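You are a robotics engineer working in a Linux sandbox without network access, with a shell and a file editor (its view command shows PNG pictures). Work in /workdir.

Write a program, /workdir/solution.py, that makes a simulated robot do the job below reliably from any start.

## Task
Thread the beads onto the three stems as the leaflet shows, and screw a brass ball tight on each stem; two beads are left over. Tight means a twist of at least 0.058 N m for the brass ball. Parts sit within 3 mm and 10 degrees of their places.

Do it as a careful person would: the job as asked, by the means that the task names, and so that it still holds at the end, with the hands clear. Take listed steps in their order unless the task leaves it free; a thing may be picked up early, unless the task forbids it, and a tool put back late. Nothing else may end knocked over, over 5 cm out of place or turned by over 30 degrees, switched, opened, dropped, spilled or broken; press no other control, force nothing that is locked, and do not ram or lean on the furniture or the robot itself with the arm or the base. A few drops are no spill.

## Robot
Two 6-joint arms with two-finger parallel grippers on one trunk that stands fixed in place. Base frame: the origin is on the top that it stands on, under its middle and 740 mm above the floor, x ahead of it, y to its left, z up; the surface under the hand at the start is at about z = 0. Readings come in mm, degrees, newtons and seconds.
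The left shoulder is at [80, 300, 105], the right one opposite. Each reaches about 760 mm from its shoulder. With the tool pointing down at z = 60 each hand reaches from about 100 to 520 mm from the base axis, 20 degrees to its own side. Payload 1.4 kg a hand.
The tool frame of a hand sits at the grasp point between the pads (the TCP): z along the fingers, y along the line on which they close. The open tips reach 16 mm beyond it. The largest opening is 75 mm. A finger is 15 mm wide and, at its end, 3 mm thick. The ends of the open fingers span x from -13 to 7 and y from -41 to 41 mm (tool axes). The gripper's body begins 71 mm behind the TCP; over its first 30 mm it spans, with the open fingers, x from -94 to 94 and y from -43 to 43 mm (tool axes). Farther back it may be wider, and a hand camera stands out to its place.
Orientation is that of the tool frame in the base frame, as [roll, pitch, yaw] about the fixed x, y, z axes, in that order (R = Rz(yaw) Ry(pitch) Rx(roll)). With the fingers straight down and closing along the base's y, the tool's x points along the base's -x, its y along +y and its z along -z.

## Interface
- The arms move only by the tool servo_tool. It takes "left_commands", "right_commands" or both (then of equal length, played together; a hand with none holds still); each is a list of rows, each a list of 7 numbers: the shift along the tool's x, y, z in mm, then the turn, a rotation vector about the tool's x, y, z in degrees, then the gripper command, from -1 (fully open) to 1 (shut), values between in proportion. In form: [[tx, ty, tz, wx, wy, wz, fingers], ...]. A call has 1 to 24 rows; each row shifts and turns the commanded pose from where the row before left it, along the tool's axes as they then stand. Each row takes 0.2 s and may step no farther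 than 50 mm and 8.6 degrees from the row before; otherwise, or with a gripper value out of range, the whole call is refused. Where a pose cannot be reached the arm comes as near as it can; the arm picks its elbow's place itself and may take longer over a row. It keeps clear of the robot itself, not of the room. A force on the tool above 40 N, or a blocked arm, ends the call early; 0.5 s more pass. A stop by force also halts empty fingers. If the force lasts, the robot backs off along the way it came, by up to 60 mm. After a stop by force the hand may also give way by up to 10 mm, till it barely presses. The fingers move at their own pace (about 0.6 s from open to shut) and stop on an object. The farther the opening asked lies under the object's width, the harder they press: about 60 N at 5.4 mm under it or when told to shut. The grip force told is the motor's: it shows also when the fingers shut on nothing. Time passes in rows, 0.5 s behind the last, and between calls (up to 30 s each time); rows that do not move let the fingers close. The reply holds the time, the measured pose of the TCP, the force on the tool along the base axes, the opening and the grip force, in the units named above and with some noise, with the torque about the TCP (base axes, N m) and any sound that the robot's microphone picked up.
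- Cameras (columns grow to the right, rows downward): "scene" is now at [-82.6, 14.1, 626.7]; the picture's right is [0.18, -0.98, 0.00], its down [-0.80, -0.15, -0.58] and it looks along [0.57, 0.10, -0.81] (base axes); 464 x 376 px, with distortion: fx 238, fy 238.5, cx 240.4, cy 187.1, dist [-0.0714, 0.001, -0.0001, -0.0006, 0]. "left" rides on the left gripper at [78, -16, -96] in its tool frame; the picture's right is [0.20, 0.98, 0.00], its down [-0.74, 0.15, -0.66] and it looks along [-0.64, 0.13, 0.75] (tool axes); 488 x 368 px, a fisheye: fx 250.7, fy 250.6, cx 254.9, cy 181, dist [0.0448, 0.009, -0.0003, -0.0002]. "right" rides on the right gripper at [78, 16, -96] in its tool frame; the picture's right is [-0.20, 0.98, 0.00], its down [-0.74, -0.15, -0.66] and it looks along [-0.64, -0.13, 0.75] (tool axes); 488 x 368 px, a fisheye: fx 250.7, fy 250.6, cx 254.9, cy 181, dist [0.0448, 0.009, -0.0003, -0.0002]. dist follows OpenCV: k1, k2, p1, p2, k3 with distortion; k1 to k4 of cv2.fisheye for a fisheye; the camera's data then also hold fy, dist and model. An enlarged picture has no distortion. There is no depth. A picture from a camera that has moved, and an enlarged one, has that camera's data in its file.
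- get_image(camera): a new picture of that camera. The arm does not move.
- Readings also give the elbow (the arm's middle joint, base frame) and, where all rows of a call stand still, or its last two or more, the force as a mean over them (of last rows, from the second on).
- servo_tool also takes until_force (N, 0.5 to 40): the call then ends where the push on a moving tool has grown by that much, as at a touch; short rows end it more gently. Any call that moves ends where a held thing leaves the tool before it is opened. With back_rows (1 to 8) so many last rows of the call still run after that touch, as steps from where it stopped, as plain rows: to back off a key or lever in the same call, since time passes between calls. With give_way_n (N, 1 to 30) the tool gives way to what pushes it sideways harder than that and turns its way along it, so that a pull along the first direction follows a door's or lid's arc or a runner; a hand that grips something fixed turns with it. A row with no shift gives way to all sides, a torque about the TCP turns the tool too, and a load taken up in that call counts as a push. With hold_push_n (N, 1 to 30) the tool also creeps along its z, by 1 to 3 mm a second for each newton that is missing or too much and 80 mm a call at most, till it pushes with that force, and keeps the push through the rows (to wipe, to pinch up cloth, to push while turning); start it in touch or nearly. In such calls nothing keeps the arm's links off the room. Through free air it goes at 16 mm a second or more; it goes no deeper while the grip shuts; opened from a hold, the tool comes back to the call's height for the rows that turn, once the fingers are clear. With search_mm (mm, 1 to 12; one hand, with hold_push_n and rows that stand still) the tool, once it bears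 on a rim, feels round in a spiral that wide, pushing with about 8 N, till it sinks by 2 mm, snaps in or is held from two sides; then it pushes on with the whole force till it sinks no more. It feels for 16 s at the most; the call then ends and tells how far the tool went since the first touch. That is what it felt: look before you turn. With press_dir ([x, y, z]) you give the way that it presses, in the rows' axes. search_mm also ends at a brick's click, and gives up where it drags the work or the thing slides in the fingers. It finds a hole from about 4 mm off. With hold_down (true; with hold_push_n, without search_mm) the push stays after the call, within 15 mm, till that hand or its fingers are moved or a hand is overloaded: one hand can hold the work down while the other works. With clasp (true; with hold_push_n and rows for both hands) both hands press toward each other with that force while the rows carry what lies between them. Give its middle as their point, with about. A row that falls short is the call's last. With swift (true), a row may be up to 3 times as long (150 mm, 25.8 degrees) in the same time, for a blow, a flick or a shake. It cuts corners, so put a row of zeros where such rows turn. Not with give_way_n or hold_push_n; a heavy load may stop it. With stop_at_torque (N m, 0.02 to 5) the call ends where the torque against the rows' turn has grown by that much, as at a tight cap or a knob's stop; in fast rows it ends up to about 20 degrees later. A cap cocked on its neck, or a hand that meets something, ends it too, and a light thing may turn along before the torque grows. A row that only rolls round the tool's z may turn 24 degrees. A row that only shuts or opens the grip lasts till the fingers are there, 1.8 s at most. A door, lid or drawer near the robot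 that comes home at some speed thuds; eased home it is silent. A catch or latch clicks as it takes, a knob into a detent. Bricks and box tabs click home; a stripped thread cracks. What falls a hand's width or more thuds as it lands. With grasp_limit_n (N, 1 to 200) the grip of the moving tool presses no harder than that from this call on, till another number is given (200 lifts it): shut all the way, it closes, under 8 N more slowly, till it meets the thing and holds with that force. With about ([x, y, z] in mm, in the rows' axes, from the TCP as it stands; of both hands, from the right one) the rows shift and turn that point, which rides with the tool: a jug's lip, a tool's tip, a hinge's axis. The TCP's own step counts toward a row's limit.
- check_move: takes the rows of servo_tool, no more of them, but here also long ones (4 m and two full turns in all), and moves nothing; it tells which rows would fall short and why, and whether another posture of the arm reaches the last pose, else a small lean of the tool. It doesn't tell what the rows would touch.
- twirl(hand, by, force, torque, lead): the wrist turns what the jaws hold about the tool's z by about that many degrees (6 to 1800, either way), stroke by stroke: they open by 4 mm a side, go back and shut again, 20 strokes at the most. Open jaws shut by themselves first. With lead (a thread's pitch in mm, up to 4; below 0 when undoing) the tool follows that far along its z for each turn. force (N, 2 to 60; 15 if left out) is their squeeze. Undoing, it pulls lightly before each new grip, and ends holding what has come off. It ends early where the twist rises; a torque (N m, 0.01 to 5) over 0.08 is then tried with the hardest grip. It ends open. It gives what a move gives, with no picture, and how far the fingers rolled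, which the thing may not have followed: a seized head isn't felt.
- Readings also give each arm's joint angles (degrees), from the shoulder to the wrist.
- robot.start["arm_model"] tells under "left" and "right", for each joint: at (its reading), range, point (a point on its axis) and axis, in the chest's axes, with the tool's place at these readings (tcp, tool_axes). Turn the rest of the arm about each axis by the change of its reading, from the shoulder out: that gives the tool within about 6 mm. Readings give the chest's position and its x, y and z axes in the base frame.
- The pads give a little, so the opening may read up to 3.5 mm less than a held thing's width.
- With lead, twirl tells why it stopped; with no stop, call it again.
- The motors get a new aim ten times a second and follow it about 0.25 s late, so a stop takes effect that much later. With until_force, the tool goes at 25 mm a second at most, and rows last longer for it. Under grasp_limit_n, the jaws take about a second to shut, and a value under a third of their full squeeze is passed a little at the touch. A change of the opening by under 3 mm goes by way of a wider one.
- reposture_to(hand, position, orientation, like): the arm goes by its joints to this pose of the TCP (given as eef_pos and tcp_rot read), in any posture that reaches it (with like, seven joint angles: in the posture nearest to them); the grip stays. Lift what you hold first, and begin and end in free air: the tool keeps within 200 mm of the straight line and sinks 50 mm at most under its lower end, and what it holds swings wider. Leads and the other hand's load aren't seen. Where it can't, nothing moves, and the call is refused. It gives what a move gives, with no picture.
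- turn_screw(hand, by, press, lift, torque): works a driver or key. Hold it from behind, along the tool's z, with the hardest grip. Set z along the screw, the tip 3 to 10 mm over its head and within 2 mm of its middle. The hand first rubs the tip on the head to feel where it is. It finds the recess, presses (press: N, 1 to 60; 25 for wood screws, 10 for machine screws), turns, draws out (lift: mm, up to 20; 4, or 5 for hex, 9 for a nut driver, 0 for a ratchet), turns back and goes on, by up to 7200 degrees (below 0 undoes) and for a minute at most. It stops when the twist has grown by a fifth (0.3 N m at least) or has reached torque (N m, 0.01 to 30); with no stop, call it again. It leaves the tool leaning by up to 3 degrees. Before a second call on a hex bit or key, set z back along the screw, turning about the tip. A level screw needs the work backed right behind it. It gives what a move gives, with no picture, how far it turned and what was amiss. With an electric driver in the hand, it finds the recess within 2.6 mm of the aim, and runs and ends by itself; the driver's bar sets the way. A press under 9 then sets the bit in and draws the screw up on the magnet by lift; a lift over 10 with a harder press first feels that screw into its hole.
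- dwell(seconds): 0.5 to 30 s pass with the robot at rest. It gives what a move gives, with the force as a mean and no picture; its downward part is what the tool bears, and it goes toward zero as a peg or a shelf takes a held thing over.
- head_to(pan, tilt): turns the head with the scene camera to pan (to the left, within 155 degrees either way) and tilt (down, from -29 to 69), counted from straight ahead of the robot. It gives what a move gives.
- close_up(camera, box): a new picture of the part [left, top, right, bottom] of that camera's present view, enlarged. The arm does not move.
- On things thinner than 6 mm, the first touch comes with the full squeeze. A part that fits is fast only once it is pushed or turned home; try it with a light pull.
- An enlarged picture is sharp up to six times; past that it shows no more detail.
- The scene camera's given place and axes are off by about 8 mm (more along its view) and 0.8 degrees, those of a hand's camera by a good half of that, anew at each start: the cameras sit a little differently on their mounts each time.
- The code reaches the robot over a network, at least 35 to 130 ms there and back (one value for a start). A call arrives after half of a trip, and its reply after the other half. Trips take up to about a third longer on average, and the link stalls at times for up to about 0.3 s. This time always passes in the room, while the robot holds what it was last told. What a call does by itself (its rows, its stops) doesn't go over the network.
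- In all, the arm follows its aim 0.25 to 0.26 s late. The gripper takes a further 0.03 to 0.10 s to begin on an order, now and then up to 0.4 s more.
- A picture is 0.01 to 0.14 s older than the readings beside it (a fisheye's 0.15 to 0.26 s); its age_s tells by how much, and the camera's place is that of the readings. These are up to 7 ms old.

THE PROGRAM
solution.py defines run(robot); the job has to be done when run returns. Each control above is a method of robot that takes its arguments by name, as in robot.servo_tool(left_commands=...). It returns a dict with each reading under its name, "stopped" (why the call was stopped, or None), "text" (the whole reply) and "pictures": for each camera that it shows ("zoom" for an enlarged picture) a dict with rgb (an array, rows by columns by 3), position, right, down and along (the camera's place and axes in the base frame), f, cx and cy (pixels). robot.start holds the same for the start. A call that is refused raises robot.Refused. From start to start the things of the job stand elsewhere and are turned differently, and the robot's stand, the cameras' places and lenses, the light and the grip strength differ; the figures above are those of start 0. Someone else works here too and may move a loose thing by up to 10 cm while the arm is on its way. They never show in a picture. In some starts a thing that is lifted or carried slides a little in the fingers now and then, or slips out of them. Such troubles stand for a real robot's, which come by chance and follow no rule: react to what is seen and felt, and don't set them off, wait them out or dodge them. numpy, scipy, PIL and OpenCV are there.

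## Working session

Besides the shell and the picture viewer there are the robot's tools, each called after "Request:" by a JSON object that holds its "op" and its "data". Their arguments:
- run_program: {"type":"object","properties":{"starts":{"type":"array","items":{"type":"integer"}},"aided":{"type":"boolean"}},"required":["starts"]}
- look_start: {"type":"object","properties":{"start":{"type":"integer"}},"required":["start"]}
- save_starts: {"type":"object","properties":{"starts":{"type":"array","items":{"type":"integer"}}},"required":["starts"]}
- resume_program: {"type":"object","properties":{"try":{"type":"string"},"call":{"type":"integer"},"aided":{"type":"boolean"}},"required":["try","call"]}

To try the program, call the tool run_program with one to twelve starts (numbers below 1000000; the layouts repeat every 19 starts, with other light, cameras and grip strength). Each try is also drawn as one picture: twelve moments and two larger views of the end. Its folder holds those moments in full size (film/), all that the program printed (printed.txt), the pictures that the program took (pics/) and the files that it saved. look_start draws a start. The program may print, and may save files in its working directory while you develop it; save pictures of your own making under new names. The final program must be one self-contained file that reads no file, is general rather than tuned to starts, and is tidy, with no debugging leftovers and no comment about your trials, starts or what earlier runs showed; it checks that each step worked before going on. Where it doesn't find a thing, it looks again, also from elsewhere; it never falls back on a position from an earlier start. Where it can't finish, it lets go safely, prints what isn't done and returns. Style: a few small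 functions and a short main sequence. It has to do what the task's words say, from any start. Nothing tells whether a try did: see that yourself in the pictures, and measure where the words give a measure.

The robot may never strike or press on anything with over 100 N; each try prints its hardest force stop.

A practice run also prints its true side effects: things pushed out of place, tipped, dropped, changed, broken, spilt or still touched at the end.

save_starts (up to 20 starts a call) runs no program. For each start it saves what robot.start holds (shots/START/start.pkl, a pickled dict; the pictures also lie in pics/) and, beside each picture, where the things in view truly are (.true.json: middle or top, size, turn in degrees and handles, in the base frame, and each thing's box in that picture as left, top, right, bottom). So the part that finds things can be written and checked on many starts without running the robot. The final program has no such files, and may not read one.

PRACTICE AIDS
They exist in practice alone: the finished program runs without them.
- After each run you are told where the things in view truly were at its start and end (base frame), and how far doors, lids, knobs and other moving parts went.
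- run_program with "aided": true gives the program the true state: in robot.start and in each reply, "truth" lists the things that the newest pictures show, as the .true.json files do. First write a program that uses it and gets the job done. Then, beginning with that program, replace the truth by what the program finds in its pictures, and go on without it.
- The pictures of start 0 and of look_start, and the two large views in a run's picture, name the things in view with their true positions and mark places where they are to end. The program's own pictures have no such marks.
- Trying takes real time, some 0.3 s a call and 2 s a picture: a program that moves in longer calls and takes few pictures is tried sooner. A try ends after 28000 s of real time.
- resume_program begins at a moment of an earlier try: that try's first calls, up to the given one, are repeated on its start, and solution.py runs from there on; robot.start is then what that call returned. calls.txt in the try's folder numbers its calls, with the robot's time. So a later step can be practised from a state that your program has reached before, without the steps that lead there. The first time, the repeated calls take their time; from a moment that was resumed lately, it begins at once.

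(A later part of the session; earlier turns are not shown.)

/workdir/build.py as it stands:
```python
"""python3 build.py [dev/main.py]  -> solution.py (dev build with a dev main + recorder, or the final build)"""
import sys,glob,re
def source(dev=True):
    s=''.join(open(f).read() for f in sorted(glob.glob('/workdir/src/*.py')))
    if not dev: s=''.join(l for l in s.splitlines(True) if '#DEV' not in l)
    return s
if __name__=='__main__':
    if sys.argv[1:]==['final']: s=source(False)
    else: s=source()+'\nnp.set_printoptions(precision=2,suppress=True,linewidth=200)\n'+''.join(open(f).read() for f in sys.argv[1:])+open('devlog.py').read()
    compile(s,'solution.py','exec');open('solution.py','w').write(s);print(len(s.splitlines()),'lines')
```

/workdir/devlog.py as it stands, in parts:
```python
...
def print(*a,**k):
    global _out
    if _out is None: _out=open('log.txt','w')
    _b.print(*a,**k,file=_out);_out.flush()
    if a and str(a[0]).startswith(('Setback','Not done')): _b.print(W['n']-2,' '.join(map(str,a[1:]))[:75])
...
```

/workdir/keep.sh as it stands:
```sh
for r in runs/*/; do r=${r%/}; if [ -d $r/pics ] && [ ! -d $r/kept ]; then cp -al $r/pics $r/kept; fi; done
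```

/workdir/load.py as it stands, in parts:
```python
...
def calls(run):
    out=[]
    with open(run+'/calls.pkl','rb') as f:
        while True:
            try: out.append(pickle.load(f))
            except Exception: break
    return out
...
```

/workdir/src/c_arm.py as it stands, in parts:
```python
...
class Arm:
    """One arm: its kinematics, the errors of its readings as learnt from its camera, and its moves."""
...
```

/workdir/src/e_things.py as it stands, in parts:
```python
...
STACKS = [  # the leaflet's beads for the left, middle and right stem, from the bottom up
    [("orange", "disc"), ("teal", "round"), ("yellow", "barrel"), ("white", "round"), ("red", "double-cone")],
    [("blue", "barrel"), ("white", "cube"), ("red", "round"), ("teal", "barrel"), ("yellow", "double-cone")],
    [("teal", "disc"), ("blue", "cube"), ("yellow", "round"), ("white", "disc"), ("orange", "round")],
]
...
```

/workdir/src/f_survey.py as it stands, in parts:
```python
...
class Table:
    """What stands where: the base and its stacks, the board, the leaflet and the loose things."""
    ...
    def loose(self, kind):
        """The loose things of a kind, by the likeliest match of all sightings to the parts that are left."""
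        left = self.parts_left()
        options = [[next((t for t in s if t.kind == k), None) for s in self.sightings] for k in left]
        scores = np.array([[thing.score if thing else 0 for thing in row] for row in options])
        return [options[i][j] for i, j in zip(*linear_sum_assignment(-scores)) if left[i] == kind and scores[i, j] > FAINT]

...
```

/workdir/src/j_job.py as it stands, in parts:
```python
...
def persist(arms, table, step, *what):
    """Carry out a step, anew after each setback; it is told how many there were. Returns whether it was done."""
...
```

View /workdir/v/a.png

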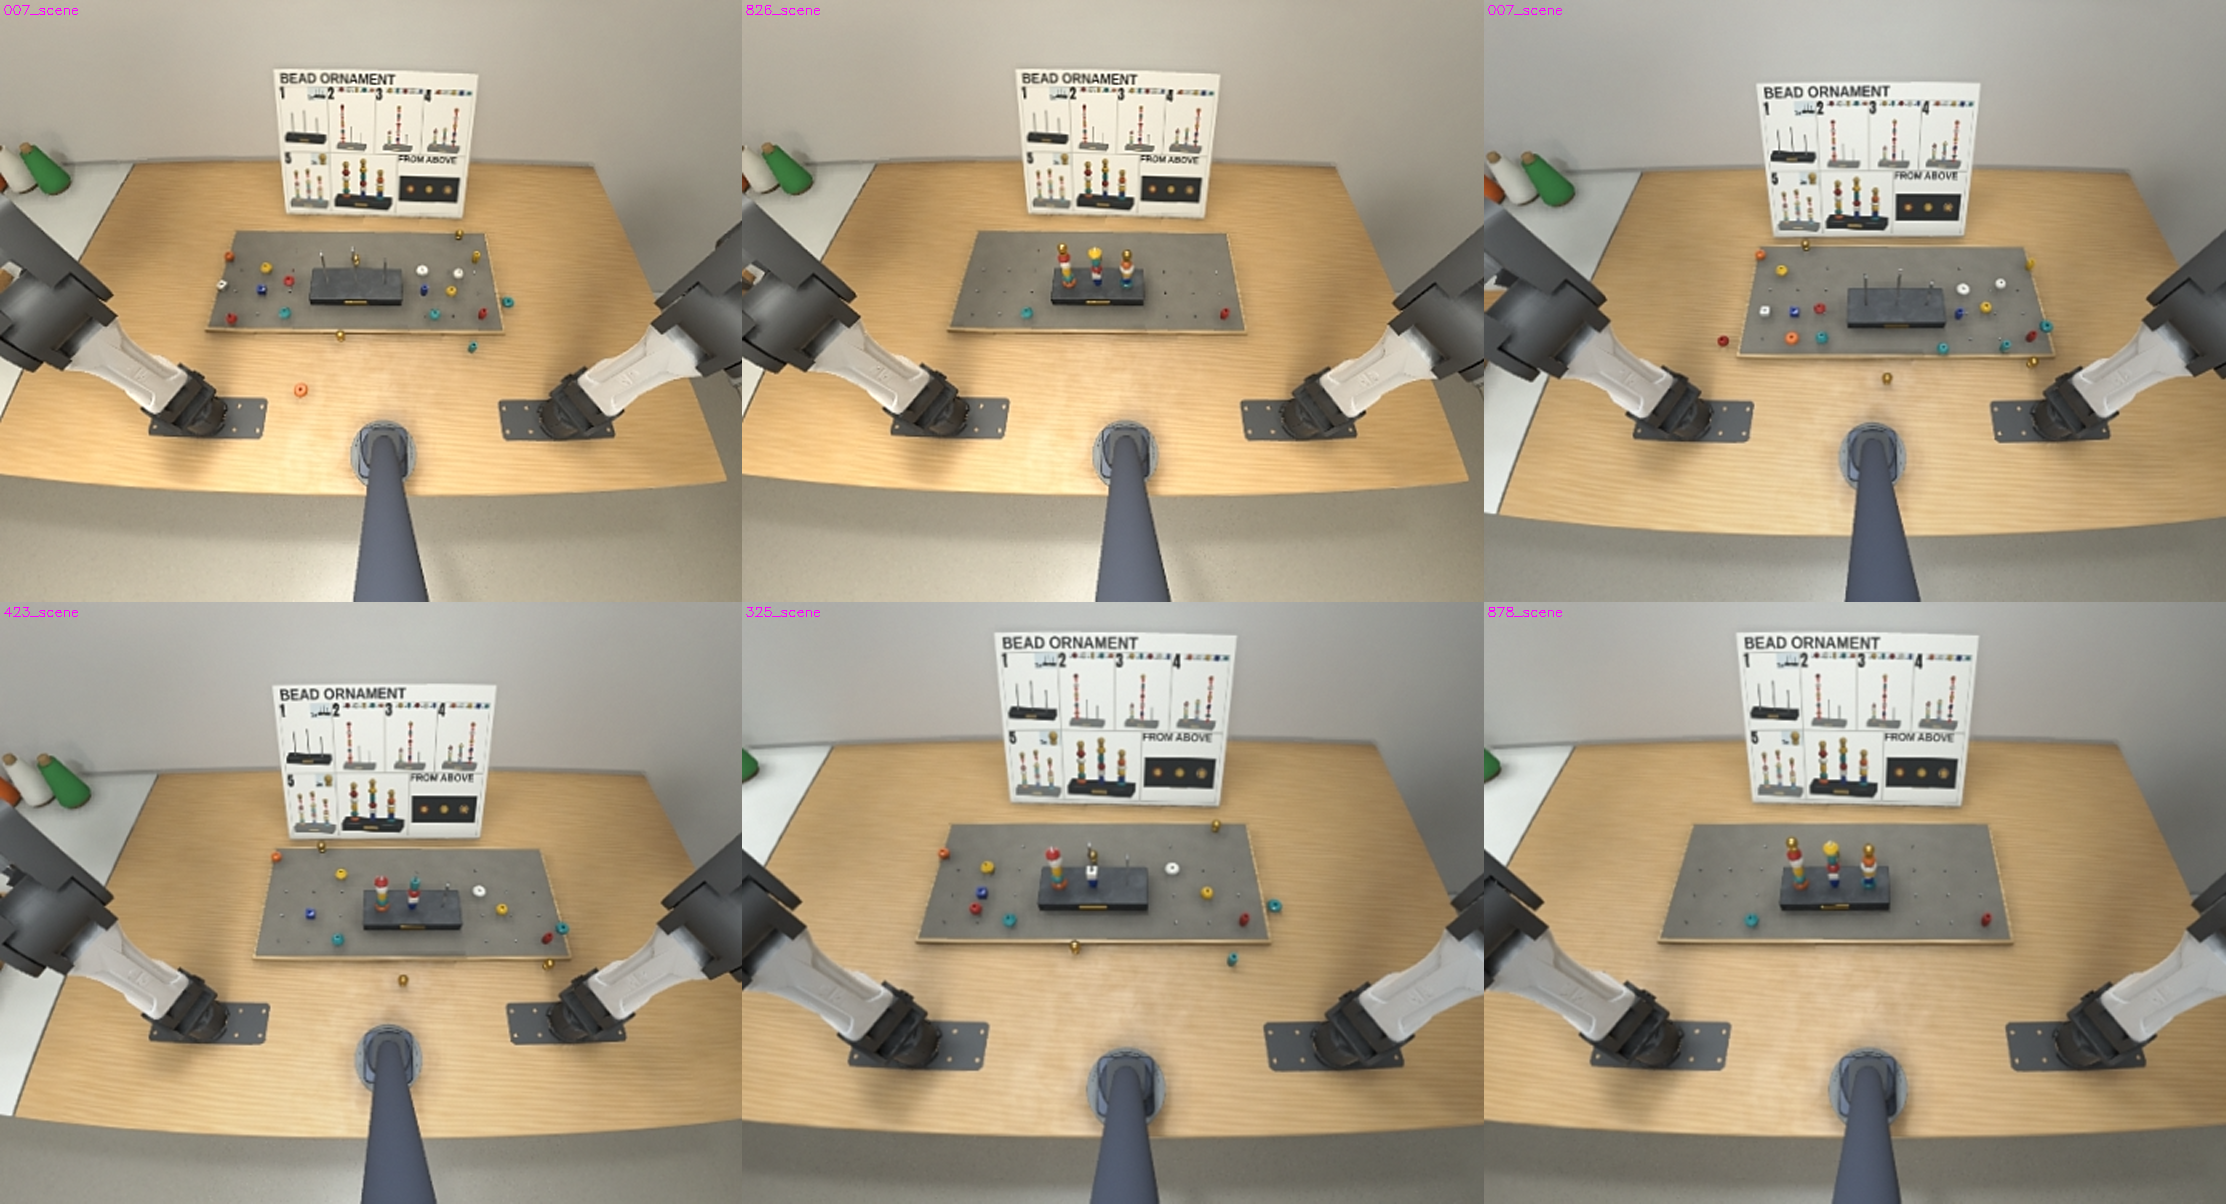

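```bash
cd /workdir && python3 - <<'E'
import pickle
s=pickle.load(open('runs/032_start215/calls.pkl','rb'))[3]
open('dev/r215.py','w').write(f'''MODEL={s["arm_model"]!r}
def run(robot):
    robot.start={{**robot.start,'arm_model':MODEL,'pictures':{{s:robot.get_image(camera=s)['pictures'][s] for s in ('left','right')}}}}
    arms,table=[Arm(robot,side) for side in("left","right")],Table()
    _b.print('ready',persist(arms,table,get_ready),[t.centre for t in table.loose(STACKS[0][0])])
    _b.print('disc',persist(arms,table,put_on_stem,STACKS[0][0],0))
    persist(arms,table,stand_clear)
''')
E
python3 build.py dev/state.py dev/r215.py; sed -n 72,82p runs/032_start215/calls.txt
```

```text
1727 lines
72 121.9 s servo_tool
73 122.8 s reposture_to
74 123.9 s servo_tool
75 129.2 s servo_tool
76 129.3 s get_image
77 129.5 s close_up
78 129.6 s close_up
79 129.8 s close_up
80 129.9 s close_up
81 130.1 s close_up
82 130.3 s close_up
```

Request:
{"op": "resume_program", "data": {"try": "032_start215", "call": 75, "aided": true}}

```text
start 215: the program ran to its end; ended at 461 s after 164 calls; force stops 0; side effects: none; picture: runs/034_start215/film.png
truly, at the start (base frame, mm): orange disc bead middle [109.0, 144.0, 6.0], turned -52.0 degrees; teal round bead middle [254.0, -98.0, 21.0], turned -52.0 degrees; yellow barrel bead middle [392.0, -195.0, 25.0], turned -36.0 degrees; white round bead middle [352.0, -154.0, 21.0], turned -57.0 degrees; red double-cone bead middle [330.0, 193.0, 22.0], turned 28.0 degrees; blue barrel bead middle [308.0, -80.0, 25.0], turned -90.0 degrees; white cube bead middle [317.0, 327.0, 20.0], turned 63.0 degrees; red round bead middle [241.0, 292.0, 21.0], turned -162.0 degrees; teal barrel bead middle [190.0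, -165.0, 13.0], turned -167.0 degrees; yellow double-cone bead middle [361.0, 245.0, 22.0], turned -90.0 degrees; teal disc bead middle [293.0, -253.0, 6.0], turned 80.0 degrees; blue cube bead middle [308.0, 245.0, 20.0], turned -90.0 degrees; yellow round bead middle [308.0, -135.0, 21.0], turned -90.0 degrees; white disc bead middle [361.0, -80.0, 18.0], turned -90.0 degrees; orange round bead middle [393.0, 332.0, 21.0], turned 141.0 degrees; brass ball middle [212.0, 81.0, 13.0], turned 93.0 degrees
truly, at the end (base frame, mm): orange disc bead middle [314.0, 111.0, 42.0], turned -55.0 degrees; teal round bead middle [254.0, -98.0, 21.0], turned -52.0 degrees; white round bead middle [352.0, -154.0, 21.0], turned -57.0 degrees; red double-cone bead middle [330.0, 193.0, 22.0], turned 28.0 degrees; white cube bead middle [317.0, 327.0, 20.0], turned 63.0 degrees; red round bead middle [241.0, 292.0, 21.0], turned -162.0 degrees; teal barrel bead middle [190.0, -165.0, 13.0], turned -167.0 degrees; yellow double-cone bead middle [361.0, 245.0, 22.0], turned -90.0 degrees; teal disc bead middle [293.0, -253.0, 6.0], turned 80.0 degrees; blue cube bead middle [308.0, 245.0, 20.0], turned -90.0 degrees; yellow round bead middle [308.0, -135.0, 21.0], turned -90.0 degrees; white disc bead middle [361.0, -80.0, 18.0], turned -90.0 degrees; orange round bead middle [393.0, 332.0, 21.0], turned 141.0 degrees; brass ball middle [212.0, 81.0, 13.0], turned 93.0 degrees; teal double-cone bead middle [255.0, 190.0, 22.0], turned -90.0 degrees; red barrel bead middle [255.0, -190.0, 25.0], turned -90.0 degrees
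ready True []
disc True
real s 270 02:50:34
```

```bash
cd /workdir && cp final_v1.py solution.py; sh keep.sh; grep -v "nudge\|fit.*base\|mount" runs/034_start215/log.txt | cut -c1-230; ls runs/034_start215/fits | grep plan
```

```text
STEP -1_0 get_ready () t 129.2 call 2 02:46:06
survey [315.92  57.18   0.  ] [ 0.   0.  -0.1] 18 [(('blue', 'cube'), array([309., 247.,  20.]), 57, 0), (('blue', 'barrel'), array([310., -78.,  24.]), 67, 0), (('teal', 'disc'), array([ 294., -250.,    5.]), 66, 0), (('teal', 'd
calibrated left 2 4 [ 0.44 -0.15 -0.24  0.43  0.69  1.79  0.12  0.03  0.1   0.03  0.08 -0.06  1.97  2.32 -0.51  3.24 -3.59  0.77 -0.41  0.05  0.31]
calibrated right 2 4 [ 0.33  0.56  0.02  1.83  1.58 -1.42  0.11 -0.01  0.06  0.06  0.12 -0.08  6.43  4.65 -0.76 -4.39  0.57  1.88 -0.07  0.16  0.13]
STEP 0_0 put_on_stem (('orange', 'disc'), 0) t 215.8 call 59 02:47:14
survey [315.99  57.21   0.  ] [ 0.    0.   -0.08] 18 [(('blue', 'cube'), array([310., 247.,  20.]), 62, 0), (('blue', 'barrel'), array([309., -78.,  24.]), 72, 0), (('teal', 'round'), array([257., 193.,  21.]), 31, 0), (('teal', '
  plan [ 45.94 106.11   5.45] 0 left 11.5 [-40.  30.] [ 4.5  0.  12.9] 38.6 [0. 0. 0.] lack 0
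   fit 17 look 1 [ 2.2  -2.69  2.9 ] 1 [('orange disc', 71), ('orange round', 13), ('brass ball', 1)]
   TRUE look ('orange', 'disc') depth 1.0 across [ 0.17  2.66 -1.71] tilt 0 1
  plan [ 45.92 106.1    5.45] 0 left 5.9 [-37.  30.] [ 4.5  0.  12.9] 38.6 [ 2.22 -2.68  2.9 ] lack 0
   shut disc 23.9 12.3
   TRUE hand ('orange', 'disc') depth -1.7 across [ 0.02  2.6  -2.8 ] tilt 1 0
   fit 18 in hand 81 [ 3.96  0.28 14.03] moved [-0.84  0.1   0.69] 0.8
  hover [-20.  29.]
   TRUE hand ('orange', 'disc') depth -0.6 across [ 0.04 -0.49  0.31] tilt 1 1
   fit 21 in hand 85 [ 4.85  0.3  12.91] moved [ 0.89  0.02 -1.12] 0.5
   tilt 0.8 gap 8.2
   lowered 0.7448179778601371 0.09948694319513618
   lowered 0.7448179778601371 0.09948694319513618
   TRUE hand ('orange', 'disc') depth -0.7 across [-0.3  -1.02 -0.15] tilt 4 4
   fit 22 in hand 75 [ 4.85  0.32 12.75] moved [ 0.    0.02 -0.15] 0.4
   threaded [  0.55   0.07 -11.12] 3.7
   SOUND heard: thud
   fit 23 on stem 100 [-1.08  1.98  0.95]
STEP 1_0 stand_clear () t 455.1 call 162 02:50:31
002_plan.jpg
016_plan.jpg
```

View /workdir/runs/034_start215/fits/002_plan.jpg

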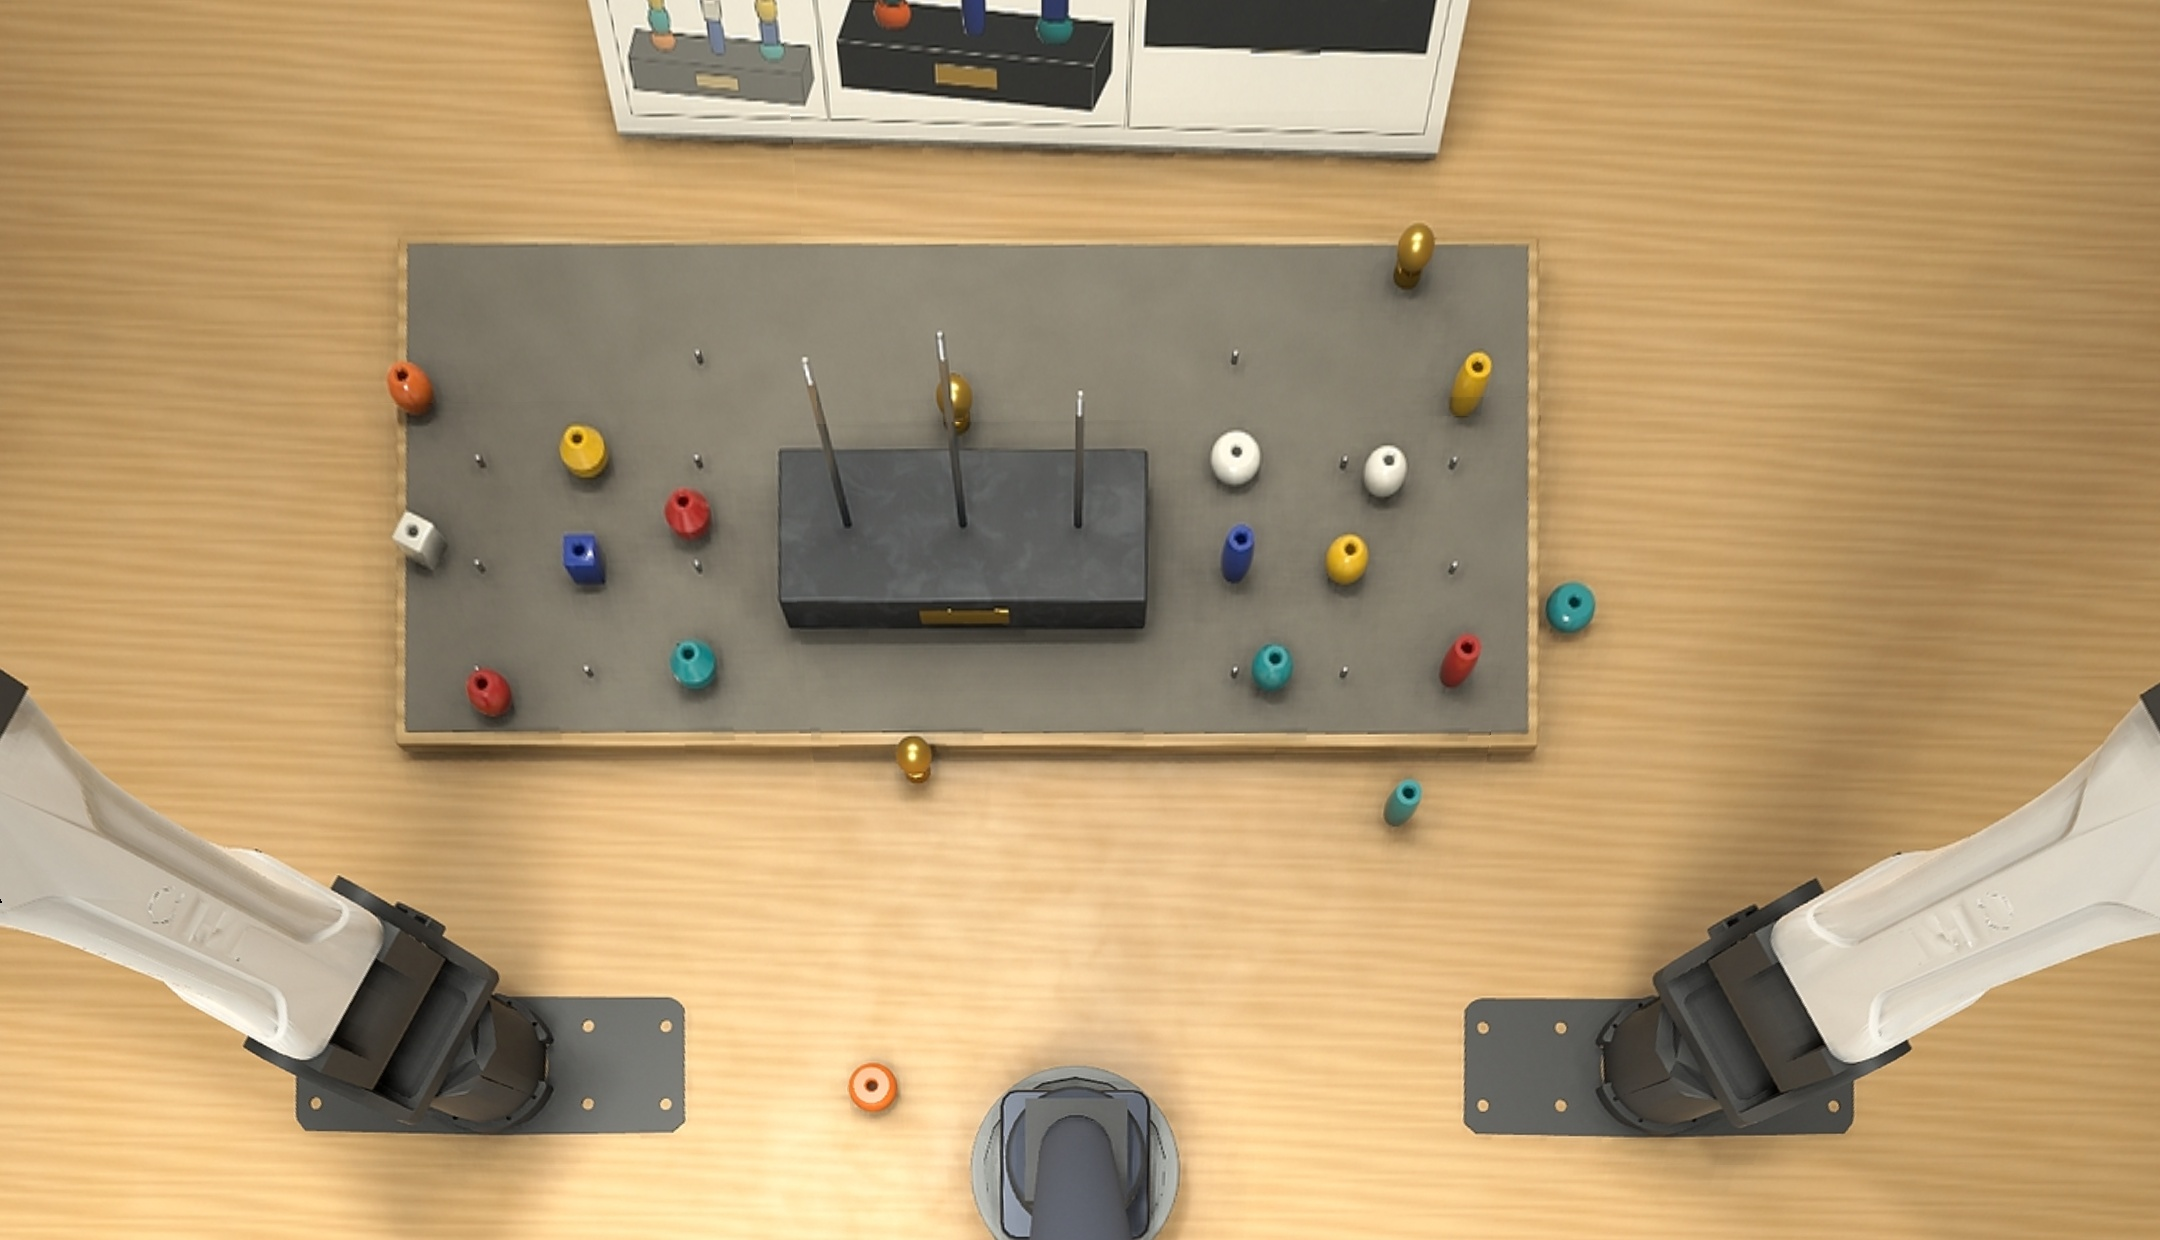

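```bash
cd /workdir && python3 build.py final && cmp solution.py final_v1.py && cmp solution.py runs/033_start300/solution.py && echo "same as tested final"
```

```text
1624 lines
same as tested final
```

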